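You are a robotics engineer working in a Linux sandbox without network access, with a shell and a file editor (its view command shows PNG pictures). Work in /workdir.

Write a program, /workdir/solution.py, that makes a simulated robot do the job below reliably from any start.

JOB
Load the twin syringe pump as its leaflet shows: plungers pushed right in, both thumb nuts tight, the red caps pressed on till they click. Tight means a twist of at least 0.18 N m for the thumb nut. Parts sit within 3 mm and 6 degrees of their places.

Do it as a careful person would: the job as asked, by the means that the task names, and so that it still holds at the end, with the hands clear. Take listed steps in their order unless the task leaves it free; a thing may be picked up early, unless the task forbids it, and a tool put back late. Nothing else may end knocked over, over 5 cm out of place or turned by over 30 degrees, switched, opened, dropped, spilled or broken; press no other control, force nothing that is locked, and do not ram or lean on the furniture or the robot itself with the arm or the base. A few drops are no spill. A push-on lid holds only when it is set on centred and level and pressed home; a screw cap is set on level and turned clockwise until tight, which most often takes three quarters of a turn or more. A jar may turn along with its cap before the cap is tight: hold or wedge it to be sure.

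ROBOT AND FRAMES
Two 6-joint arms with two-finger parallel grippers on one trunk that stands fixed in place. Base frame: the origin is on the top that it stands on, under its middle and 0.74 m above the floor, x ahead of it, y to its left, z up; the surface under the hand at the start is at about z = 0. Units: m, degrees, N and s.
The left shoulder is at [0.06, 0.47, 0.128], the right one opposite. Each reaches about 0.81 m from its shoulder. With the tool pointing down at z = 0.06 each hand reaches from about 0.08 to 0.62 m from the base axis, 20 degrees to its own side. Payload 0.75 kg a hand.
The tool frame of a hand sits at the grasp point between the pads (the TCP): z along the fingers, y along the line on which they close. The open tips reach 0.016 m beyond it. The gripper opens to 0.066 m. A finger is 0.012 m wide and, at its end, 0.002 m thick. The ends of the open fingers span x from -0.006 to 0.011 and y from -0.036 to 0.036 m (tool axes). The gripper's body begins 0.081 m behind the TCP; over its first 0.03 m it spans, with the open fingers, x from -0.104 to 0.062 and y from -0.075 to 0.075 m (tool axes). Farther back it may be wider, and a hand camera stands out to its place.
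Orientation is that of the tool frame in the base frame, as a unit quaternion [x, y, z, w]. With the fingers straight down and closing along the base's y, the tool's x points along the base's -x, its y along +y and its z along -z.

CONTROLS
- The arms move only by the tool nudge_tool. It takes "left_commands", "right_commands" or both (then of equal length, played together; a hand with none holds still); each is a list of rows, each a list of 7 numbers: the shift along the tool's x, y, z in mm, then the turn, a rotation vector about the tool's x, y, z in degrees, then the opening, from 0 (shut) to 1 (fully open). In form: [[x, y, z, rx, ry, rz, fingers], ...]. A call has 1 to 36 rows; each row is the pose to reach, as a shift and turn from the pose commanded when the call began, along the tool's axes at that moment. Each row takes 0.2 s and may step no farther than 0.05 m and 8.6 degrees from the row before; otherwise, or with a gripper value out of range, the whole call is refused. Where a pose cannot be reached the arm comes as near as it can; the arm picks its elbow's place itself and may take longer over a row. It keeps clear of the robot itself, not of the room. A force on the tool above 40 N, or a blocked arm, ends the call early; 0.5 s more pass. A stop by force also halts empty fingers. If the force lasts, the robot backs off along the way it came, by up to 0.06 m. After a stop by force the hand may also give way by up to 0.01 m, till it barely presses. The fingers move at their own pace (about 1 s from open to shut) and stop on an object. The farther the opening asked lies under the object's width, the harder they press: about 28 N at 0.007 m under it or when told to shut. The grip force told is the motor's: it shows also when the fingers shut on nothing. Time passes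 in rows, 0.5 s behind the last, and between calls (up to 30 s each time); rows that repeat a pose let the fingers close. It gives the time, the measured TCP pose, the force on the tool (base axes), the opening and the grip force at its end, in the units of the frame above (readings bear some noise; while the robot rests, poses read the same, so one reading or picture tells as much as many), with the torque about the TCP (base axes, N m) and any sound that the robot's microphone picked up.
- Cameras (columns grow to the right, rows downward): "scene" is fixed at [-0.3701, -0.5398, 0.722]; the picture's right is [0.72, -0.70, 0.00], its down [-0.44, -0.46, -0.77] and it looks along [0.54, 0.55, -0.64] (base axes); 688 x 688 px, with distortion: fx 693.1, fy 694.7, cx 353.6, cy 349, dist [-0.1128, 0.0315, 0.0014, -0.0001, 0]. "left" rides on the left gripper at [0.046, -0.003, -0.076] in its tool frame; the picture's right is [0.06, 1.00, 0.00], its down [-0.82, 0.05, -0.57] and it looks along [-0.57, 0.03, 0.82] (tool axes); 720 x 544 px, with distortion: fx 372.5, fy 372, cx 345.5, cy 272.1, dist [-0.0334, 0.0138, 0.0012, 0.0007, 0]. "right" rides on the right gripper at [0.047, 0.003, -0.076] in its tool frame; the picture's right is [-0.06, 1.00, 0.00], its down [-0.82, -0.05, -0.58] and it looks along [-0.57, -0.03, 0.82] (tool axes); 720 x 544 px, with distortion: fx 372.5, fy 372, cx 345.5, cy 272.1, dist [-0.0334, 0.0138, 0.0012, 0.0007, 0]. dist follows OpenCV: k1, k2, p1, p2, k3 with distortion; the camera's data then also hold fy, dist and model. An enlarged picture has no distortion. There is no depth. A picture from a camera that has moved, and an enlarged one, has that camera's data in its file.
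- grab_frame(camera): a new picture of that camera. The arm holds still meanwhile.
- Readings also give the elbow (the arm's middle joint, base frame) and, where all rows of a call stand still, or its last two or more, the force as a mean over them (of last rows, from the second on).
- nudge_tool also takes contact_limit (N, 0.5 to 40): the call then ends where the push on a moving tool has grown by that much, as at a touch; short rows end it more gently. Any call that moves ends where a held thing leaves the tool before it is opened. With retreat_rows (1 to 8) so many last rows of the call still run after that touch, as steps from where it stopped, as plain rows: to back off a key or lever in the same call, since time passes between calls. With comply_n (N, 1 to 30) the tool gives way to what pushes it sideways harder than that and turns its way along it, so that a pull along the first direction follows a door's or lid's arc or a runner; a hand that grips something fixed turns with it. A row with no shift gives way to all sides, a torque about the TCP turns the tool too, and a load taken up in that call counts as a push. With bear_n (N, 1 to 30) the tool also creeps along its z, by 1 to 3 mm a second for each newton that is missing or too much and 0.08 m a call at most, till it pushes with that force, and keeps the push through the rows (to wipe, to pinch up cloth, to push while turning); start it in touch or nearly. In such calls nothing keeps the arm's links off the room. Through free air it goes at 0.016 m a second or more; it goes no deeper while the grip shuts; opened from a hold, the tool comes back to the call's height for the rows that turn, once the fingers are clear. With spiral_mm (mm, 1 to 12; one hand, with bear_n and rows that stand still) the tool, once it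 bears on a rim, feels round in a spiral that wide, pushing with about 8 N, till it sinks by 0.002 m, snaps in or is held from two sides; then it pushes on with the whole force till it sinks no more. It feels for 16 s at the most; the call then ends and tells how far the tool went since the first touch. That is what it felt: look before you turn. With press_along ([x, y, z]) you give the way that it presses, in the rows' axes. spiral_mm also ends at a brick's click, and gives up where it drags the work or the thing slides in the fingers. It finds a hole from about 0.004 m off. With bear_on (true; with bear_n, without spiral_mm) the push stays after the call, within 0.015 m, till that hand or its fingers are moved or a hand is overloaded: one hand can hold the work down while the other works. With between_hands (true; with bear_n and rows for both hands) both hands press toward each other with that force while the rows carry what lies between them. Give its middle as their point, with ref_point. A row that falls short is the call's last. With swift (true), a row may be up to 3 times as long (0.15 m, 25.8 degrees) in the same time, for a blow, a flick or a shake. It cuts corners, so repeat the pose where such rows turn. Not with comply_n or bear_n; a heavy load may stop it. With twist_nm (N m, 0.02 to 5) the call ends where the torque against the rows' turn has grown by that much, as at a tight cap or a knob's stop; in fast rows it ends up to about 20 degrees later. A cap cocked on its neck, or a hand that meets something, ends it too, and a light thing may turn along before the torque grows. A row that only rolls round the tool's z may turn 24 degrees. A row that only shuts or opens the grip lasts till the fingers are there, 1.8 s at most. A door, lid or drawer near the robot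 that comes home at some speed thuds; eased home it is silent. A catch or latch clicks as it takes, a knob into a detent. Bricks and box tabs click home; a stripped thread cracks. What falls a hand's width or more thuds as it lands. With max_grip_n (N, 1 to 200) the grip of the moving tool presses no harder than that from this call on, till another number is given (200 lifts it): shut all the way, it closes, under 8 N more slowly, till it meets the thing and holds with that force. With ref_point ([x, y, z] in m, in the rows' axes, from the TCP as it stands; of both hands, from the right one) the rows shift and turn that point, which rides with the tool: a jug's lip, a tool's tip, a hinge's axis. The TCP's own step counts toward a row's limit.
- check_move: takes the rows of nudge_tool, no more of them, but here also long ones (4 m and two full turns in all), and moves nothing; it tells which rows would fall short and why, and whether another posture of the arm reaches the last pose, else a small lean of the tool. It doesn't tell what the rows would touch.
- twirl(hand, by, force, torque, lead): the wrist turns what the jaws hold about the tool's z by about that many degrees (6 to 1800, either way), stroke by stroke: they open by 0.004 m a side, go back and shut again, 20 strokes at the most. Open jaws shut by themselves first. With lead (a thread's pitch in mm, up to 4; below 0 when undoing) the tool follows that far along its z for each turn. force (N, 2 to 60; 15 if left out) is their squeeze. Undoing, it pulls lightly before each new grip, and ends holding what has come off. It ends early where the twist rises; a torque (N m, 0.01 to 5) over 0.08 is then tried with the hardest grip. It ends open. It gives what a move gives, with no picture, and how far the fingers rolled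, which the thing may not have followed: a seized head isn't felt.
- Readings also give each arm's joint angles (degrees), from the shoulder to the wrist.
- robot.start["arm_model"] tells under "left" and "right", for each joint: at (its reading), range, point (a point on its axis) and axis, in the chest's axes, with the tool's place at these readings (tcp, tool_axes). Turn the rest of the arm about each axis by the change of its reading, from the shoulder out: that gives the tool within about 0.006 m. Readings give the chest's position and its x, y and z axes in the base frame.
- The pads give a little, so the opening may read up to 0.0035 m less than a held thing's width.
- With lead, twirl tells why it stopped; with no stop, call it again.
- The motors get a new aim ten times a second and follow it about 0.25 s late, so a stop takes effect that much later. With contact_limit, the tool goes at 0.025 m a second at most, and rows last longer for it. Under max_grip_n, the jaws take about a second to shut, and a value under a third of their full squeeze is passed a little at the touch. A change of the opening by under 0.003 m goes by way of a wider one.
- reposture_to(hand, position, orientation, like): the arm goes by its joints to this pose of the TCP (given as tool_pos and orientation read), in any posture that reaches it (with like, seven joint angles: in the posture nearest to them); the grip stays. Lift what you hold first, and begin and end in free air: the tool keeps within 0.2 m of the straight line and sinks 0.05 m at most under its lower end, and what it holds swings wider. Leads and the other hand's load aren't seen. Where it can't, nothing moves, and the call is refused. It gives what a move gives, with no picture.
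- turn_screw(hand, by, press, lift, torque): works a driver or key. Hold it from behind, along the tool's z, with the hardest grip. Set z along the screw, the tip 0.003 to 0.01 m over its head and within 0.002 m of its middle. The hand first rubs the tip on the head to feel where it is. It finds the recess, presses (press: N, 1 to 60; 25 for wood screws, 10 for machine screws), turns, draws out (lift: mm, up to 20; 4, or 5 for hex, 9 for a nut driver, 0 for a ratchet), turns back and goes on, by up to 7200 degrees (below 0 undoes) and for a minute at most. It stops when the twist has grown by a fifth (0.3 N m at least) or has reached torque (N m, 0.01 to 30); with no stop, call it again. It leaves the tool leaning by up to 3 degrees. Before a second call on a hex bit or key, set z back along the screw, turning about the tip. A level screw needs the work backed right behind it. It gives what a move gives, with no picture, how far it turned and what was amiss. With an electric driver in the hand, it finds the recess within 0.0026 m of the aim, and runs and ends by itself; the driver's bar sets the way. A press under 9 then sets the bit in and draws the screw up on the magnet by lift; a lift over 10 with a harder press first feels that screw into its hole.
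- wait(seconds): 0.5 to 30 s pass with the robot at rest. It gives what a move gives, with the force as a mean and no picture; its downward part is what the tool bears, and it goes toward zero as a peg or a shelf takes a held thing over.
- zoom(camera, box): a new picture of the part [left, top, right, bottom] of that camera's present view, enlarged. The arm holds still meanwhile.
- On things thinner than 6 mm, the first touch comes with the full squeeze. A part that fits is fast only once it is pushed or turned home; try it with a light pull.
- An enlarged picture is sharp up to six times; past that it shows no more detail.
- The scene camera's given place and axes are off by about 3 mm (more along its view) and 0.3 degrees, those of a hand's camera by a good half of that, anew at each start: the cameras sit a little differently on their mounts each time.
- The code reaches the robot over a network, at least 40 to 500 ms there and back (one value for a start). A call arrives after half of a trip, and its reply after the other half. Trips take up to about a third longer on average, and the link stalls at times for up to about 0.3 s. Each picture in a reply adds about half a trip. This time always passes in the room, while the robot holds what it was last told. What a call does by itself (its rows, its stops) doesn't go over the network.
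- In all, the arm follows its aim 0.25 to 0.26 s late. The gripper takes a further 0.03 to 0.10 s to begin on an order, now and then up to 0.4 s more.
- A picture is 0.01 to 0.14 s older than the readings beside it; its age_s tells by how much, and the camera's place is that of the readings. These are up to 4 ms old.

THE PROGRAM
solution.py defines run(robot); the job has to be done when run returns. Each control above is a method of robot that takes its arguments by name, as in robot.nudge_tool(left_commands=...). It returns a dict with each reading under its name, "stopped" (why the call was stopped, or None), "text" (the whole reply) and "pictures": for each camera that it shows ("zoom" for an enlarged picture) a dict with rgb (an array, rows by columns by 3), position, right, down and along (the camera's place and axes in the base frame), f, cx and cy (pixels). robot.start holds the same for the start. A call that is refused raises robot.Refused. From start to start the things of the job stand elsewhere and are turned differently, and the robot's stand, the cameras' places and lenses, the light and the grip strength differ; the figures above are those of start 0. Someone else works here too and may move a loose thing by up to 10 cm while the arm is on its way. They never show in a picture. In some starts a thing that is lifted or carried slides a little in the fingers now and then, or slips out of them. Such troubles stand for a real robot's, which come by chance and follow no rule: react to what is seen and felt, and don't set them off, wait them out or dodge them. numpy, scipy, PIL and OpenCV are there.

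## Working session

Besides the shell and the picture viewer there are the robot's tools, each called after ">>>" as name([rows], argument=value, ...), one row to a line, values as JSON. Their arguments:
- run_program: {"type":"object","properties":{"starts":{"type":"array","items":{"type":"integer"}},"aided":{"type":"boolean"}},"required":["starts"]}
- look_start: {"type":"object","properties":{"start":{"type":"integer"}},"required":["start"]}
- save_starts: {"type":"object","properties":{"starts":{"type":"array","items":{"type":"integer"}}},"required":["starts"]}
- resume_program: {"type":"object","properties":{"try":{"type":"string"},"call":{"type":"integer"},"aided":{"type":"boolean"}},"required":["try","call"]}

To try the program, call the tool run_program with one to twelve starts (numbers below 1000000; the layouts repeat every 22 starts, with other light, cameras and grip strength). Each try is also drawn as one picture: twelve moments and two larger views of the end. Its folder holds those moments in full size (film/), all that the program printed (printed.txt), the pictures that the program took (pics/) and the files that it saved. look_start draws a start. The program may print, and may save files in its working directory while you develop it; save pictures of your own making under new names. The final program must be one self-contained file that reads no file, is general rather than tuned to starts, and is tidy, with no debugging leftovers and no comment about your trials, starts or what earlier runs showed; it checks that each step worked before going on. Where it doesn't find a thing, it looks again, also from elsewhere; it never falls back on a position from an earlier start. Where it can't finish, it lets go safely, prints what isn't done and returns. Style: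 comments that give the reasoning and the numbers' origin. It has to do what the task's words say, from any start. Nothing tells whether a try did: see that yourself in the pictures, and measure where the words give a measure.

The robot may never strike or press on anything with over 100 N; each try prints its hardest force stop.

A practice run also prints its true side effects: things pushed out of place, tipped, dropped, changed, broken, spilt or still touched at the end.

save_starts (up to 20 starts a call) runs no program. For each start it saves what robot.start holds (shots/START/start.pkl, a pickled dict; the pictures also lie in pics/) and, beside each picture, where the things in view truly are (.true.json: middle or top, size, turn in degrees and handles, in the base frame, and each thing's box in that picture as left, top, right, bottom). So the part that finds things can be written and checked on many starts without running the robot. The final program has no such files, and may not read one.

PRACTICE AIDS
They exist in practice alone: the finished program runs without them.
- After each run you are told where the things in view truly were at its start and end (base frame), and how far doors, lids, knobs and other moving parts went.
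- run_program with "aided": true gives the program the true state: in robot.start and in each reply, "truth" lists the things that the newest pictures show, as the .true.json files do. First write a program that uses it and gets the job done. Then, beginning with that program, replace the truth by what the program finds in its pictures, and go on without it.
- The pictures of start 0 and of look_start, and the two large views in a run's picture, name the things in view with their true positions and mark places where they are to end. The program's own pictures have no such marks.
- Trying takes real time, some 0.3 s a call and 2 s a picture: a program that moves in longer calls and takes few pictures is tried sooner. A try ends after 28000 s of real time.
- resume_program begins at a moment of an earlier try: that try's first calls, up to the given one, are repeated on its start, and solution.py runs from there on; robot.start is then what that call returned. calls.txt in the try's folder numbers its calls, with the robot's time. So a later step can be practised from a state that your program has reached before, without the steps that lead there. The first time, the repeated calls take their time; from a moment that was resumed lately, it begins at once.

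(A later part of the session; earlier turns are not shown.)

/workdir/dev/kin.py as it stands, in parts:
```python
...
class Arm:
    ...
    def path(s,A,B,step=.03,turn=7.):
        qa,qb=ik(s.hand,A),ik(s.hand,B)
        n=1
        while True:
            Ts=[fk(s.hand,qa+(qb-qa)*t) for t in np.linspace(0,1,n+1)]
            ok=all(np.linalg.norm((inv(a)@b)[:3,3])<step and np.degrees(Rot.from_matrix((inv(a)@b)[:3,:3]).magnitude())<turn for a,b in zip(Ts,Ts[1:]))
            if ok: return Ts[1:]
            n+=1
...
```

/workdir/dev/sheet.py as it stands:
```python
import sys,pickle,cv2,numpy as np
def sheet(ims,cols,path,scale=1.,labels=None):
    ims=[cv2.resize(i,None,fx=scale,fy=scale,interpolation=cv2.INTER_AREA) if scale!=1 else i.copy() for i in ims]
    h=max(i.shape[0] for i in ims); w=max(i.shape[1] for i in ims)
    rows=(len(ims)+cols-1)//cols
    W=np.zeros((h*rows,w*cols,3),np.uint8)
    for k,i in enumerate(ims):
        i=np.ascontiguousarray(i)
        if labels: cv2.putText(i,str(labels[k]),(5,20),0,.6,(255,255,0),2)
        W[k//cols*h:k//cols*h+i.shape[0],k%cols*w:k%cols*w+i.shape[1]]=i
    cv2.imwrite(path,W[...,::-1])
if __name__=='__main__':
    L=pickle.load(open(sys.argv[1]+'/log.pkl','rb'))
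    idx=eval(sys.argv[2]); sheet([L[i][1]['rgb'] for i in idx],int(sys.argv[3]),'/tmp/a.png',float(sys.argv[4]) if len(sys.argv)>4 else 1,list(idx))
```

View /tmp/b.png

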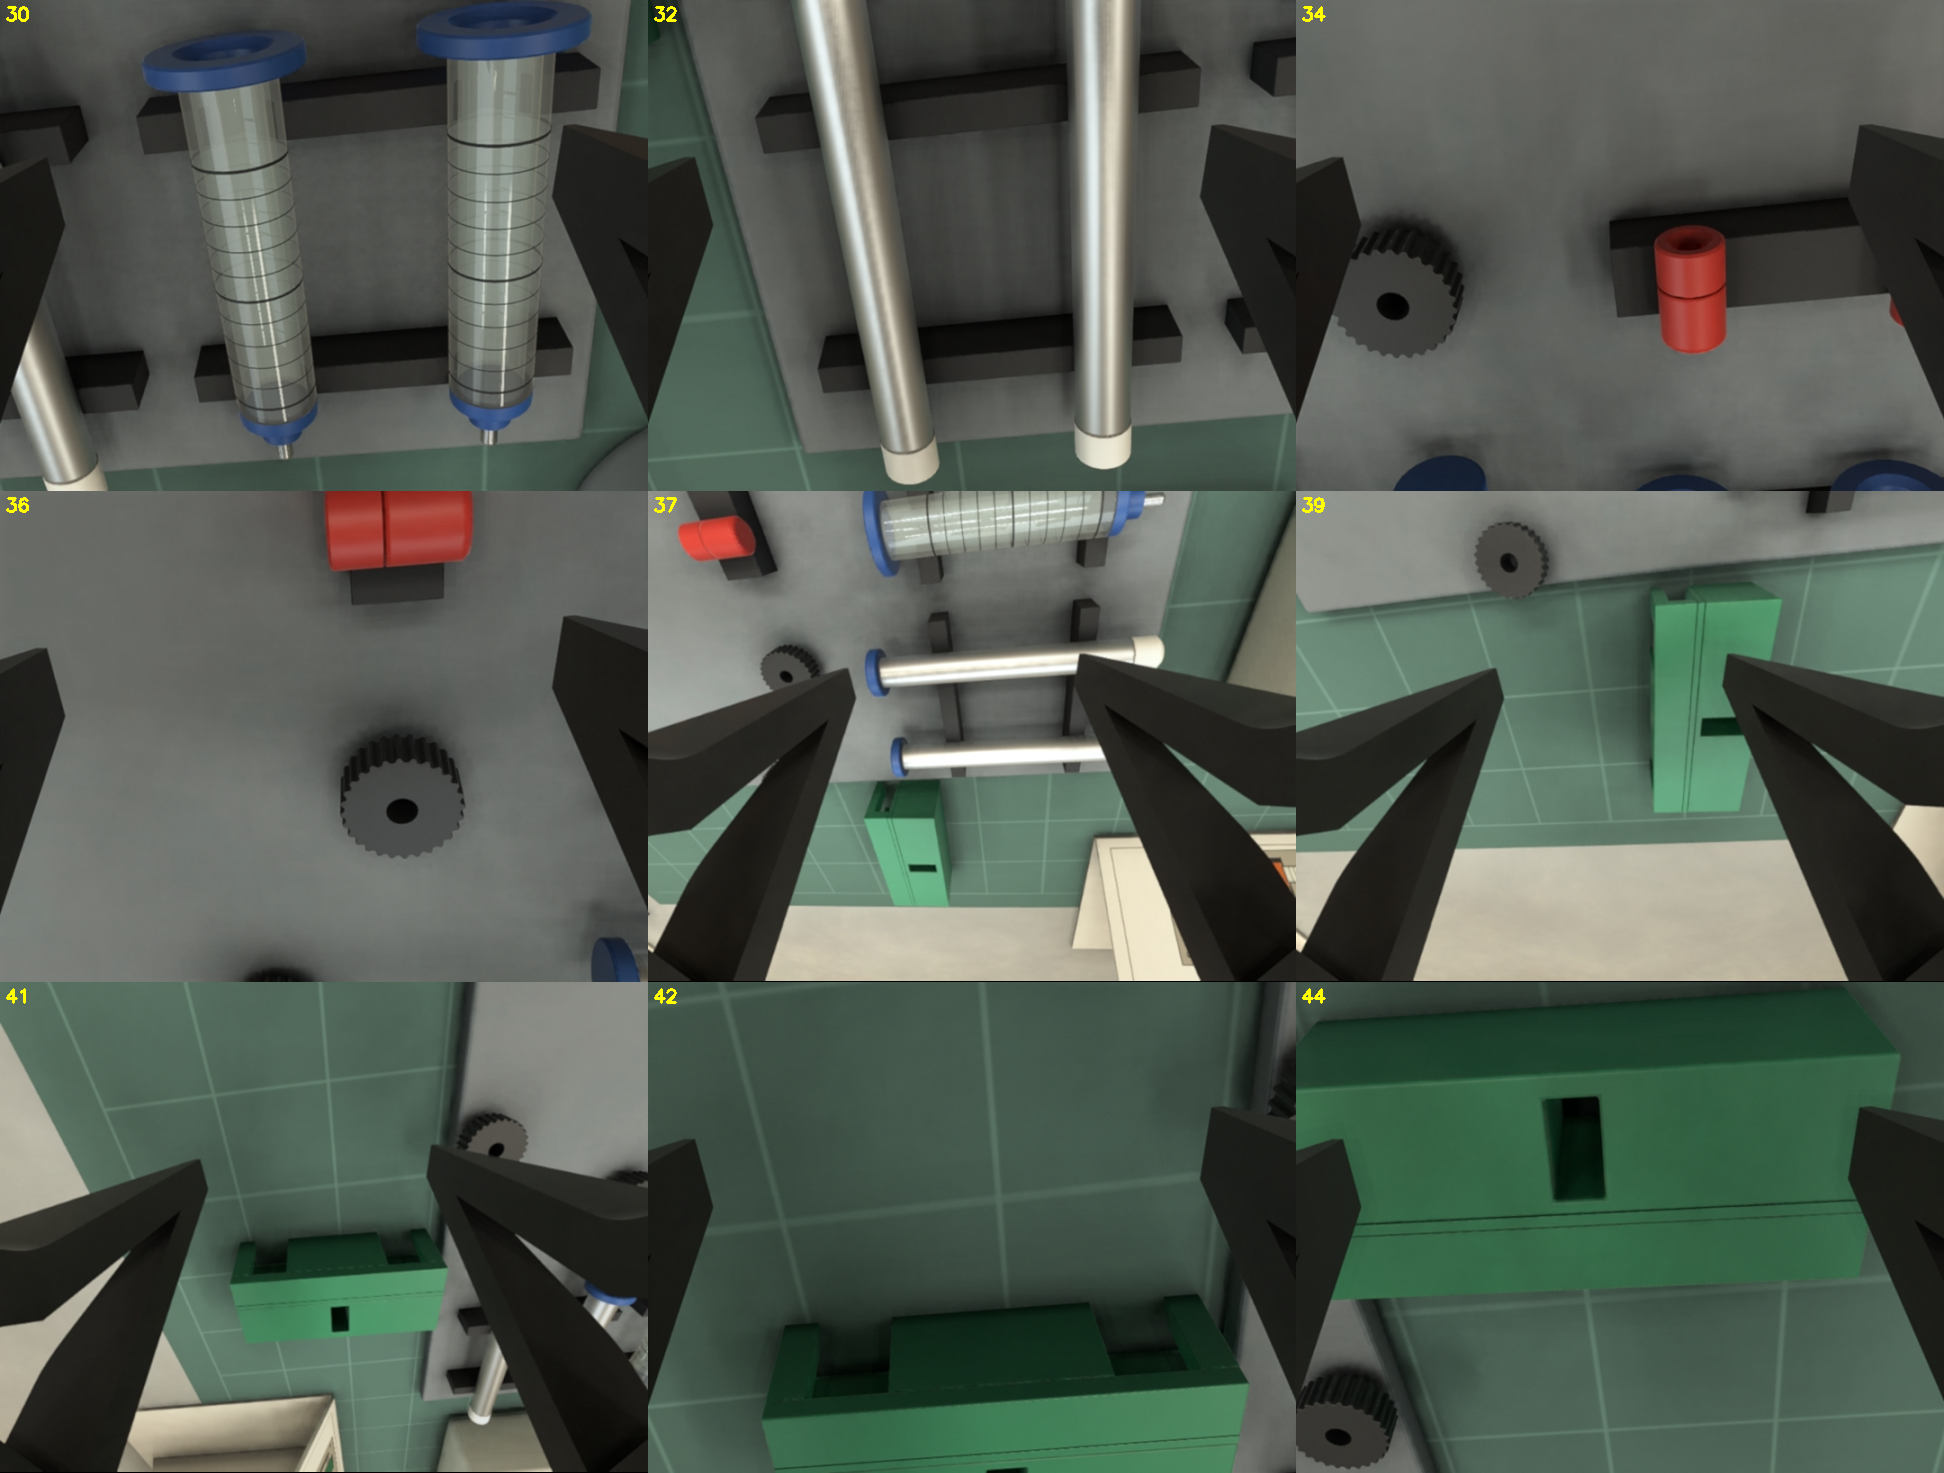

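View /tmp/a.png

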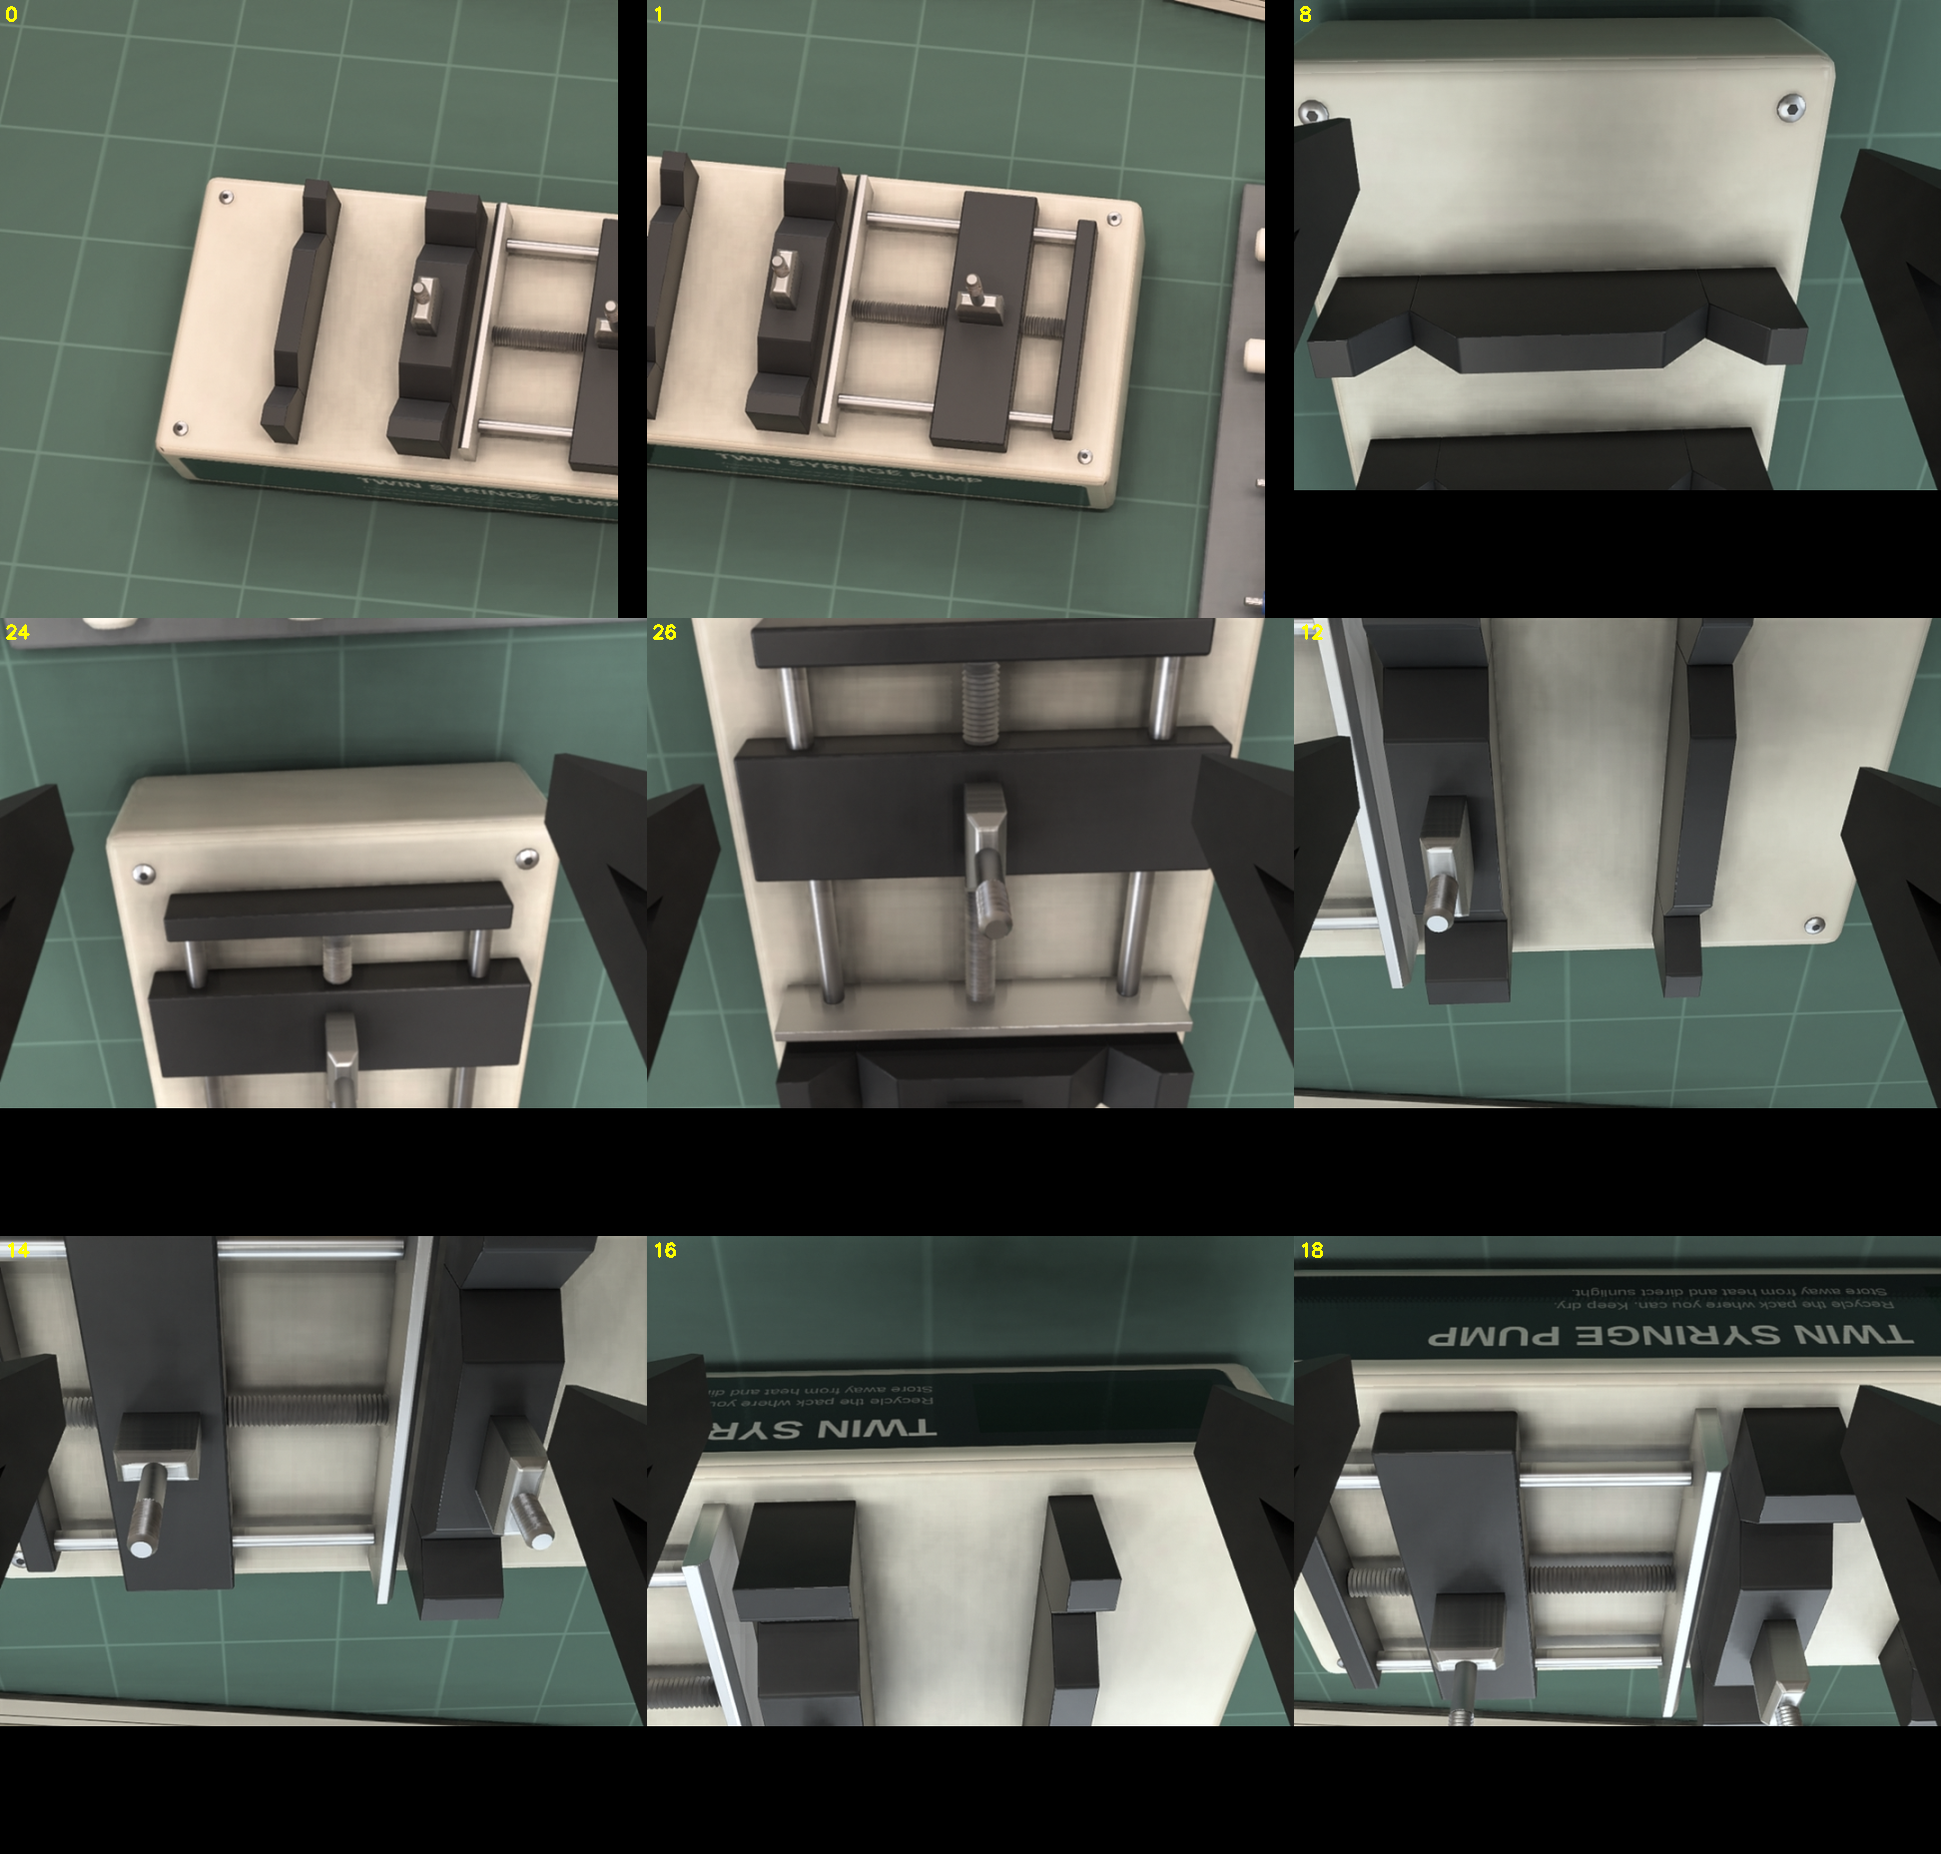

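```bash
cd /workdir; cat > /tmp/t.py <<'EOF'
import sys,pickle,json; sys.path.insert(0,'/workdir/dev')
from kin import *
np.set_printoptions(precision=1,suppress=True)
a=json.load(open('runs/002_start0/pics/006_zoom.json'))
L=pickle.load(open('runs/004_start8/log.pkl','rb'))
def ray(c,u):
    d=np.array(c['along'])+np.array(c['right'])*(u[0]-c['cx'])/c['f']+np.array(c['down'])*(u[1]-c['cy'])/c['f']
    return np.array(c['position']),d/np.linalg.norm(d)
def tri(*rs):
    A=sum(np.eye(3)-np.outer(d,d) for o,d in rs); b=sum((np.eye(3)-np.outer(d,d))@o for o,d in rs)
    return np.linalg.solve(A,b)
P={'screw nr':((425,426),1,(1086,457)),'screw fr':((613,304),1,(1116,218)),'screw nl':((60,166),0,(180,429)),'screw fl':((245,70),0,(226,197)),
'stud1':((302,103),1,(780,262)),'stud2':((436,187),1,(974,280)),
'car':((311,322),1,(932,440)),'car2':((363,358),1,(1006,447)),'car3':((559,240),1,(1039,198)),
'end':((412,374),1,(1055,432)),'end2':((425,382),1,(1073,433)),'end3':((592,276),1,(1098,222)),
'plate':((242,263),1,(828,426)),'plate2':((440,153),1,(869,177)),'plateb':((245,303),1,(836,437)),
'wide':((188,212),1,(747,414)),'wide2':((220,233),1,(802,419)),'wide3':((232,226),1,(804,408)),'wideb':((224,290),1,(814,435)),
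'thin':((108,155),0,(261,420)),'thin2':((127,166),0,(284,422)),'thinb':((128,220),0,(297,444)),'thinV':((160,168),0,(298,392)),'thinM':((176,129),0,(298,354)),
'post1':((294,178),1,(793,310)),'post2':((446,292),1,(1004,324)),'rod':((272,276),1,(840,401)),'lead':((345,235),1,(855,310))}
for k,(u,i,v) in P.items():
    v=(np.array(v)-[648*i,0])/.9
    print(k,(tri(ray(a,u),ray(L[i][1],v))-[.18,.12,0])*1000)
L=pickle.load(open('runs/004_start7/log.pkl','rb'))
for i in range(45,len(L)): print(i,L[i][2]['right_opening'],L[i][1]['f'],L[i][1]['cx'],L[i][1]['cy'])
EOF
python3 /tmp/t.py; python3 dev/sheet.py runs/004_start7 "[49,50,53,54]" 2 1
```

```text
screw nr [ -50.9 -114.4   45. ]
screw fr [  53.4 -113.9   44.5]
screw nl [-51.7 113.2  46.1]
screw fl [ 52.2 114.   45.3]
stud1 [  0.1  10.8 105.9]
stud2 [  0.8 -66.7 105.5]
car [-54.2 -53.2  61.4]
car2 [-54.1 -83.3  61.7]
car3 [ 54.1 -82.1  58.7]
end [ -45.7 -101.9   60.2]
end2 [ -45.6 -109.2   60.8]
end3 [  46.  -108.2   59.8]
plate [-53.8 -11.5  66.4]
plate2 [ 54.4 -11.3  64.5]
plateb [-53.2 -11.4  45.5]
wide [-54.6  20.   74.8]
wide2 [-55.6  -2.4  77.6]
wide3 [-50.7  -3.   78.6]
wideb [-54.9  -2.3  48.2]
thin [-52.5  73.4  73.9]
thin2 [-51.2  63.9  72.4]
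thinb [-53.3  63.9  45.5]
thinV [-35.8  62.7  64. ]
thinM [-24.9  62.2  79. ]
post1 [-8.8  8.8 73.8]
post2 [ -2.4 -75.2  59.8]
rod [-39.3 -11.9  51.8]
lead [  0.2 -11.9  51.1]
45 0.0659 372.5 345.5 272.1
46 0.0659 828.7 327.4 343.9
47 0.0501 372.5 345.5 272.1
48 0.033 372.5 345.5 272.1
49 0.0203 372.5 345.5 272.1
50 0.0099 372.5 345.5 272.1
51 0.0002 372.5 345.5 272.1Traceback (most recent call last):
  File "/workdir/dev/sheet.py", line 14, in <module>
    idx=eval(sys.argv[2]); sheet([L[i][1]['rgb'] for i in idx],int(sys.argv[3]),'/tmp/a.png',float(sys.argv[4]) if len(sys.argv)>4 else 1,list(idx))
                                  ~^^^
IndexError: list index out of range
```

View /tmp/a.png

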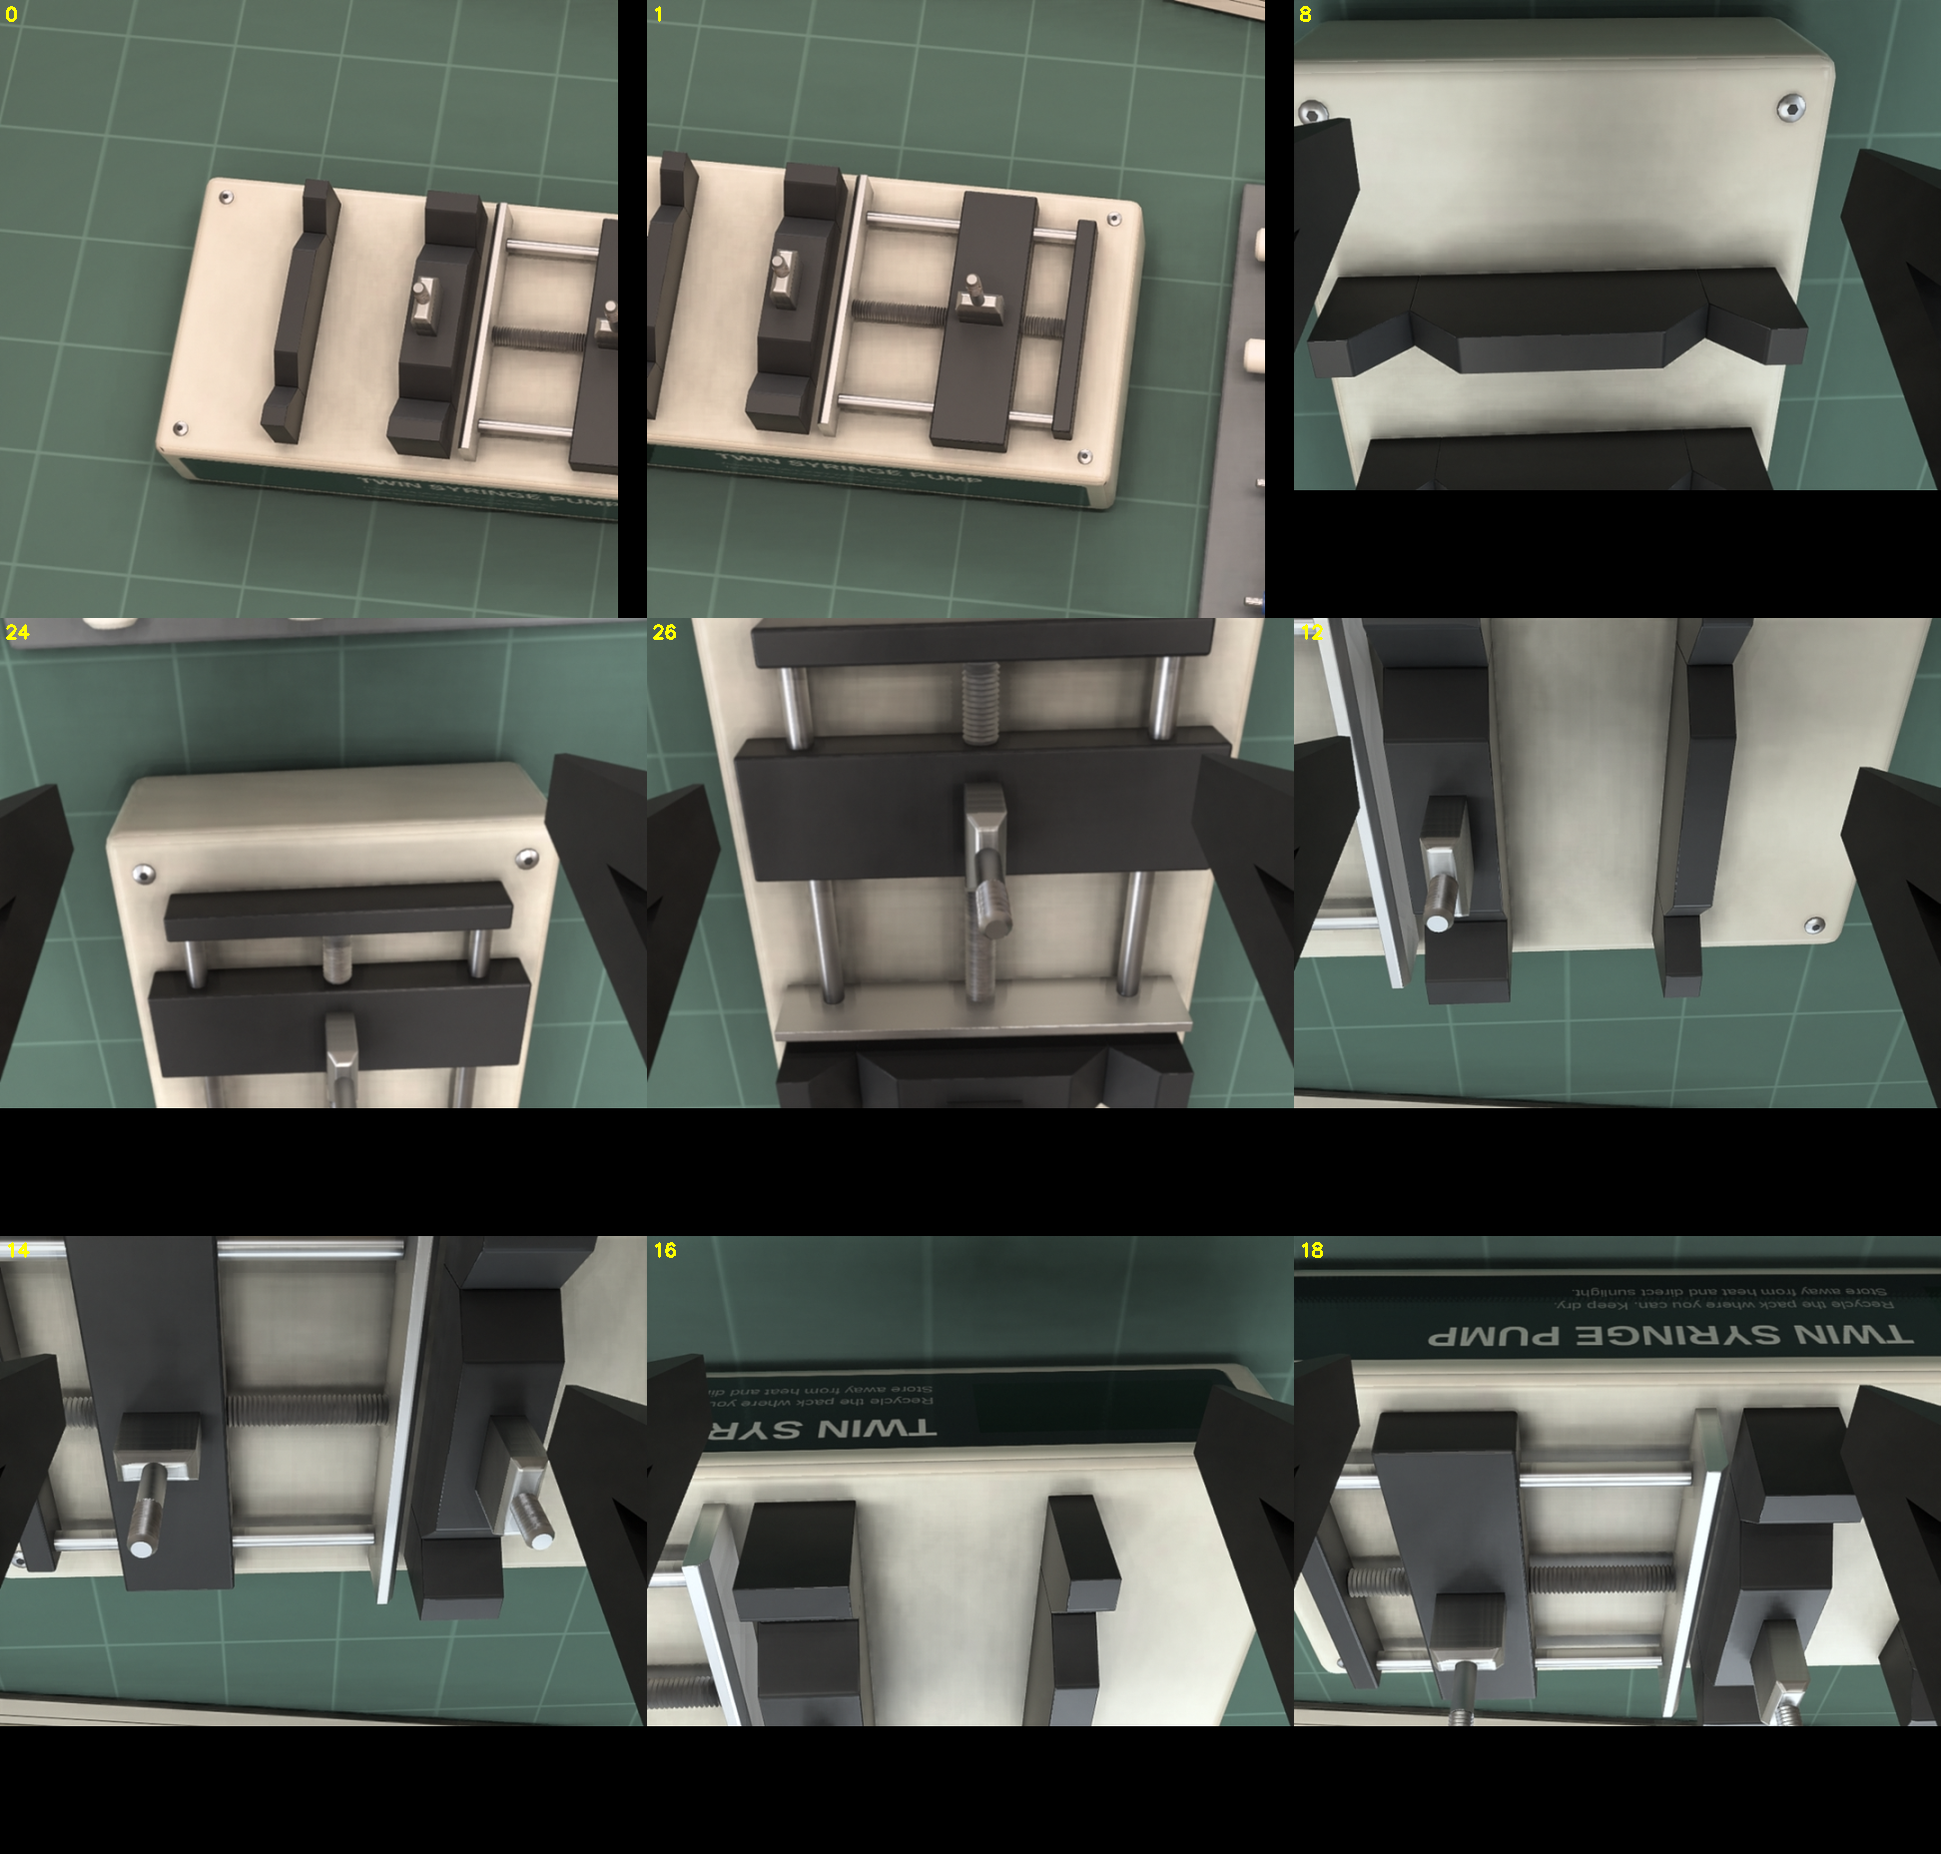

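```bash
cd /workdir; python3 dev/sheet.py runs/004_start8 "[45,48,49,51]" 2 1
```

```text
(no output)
```

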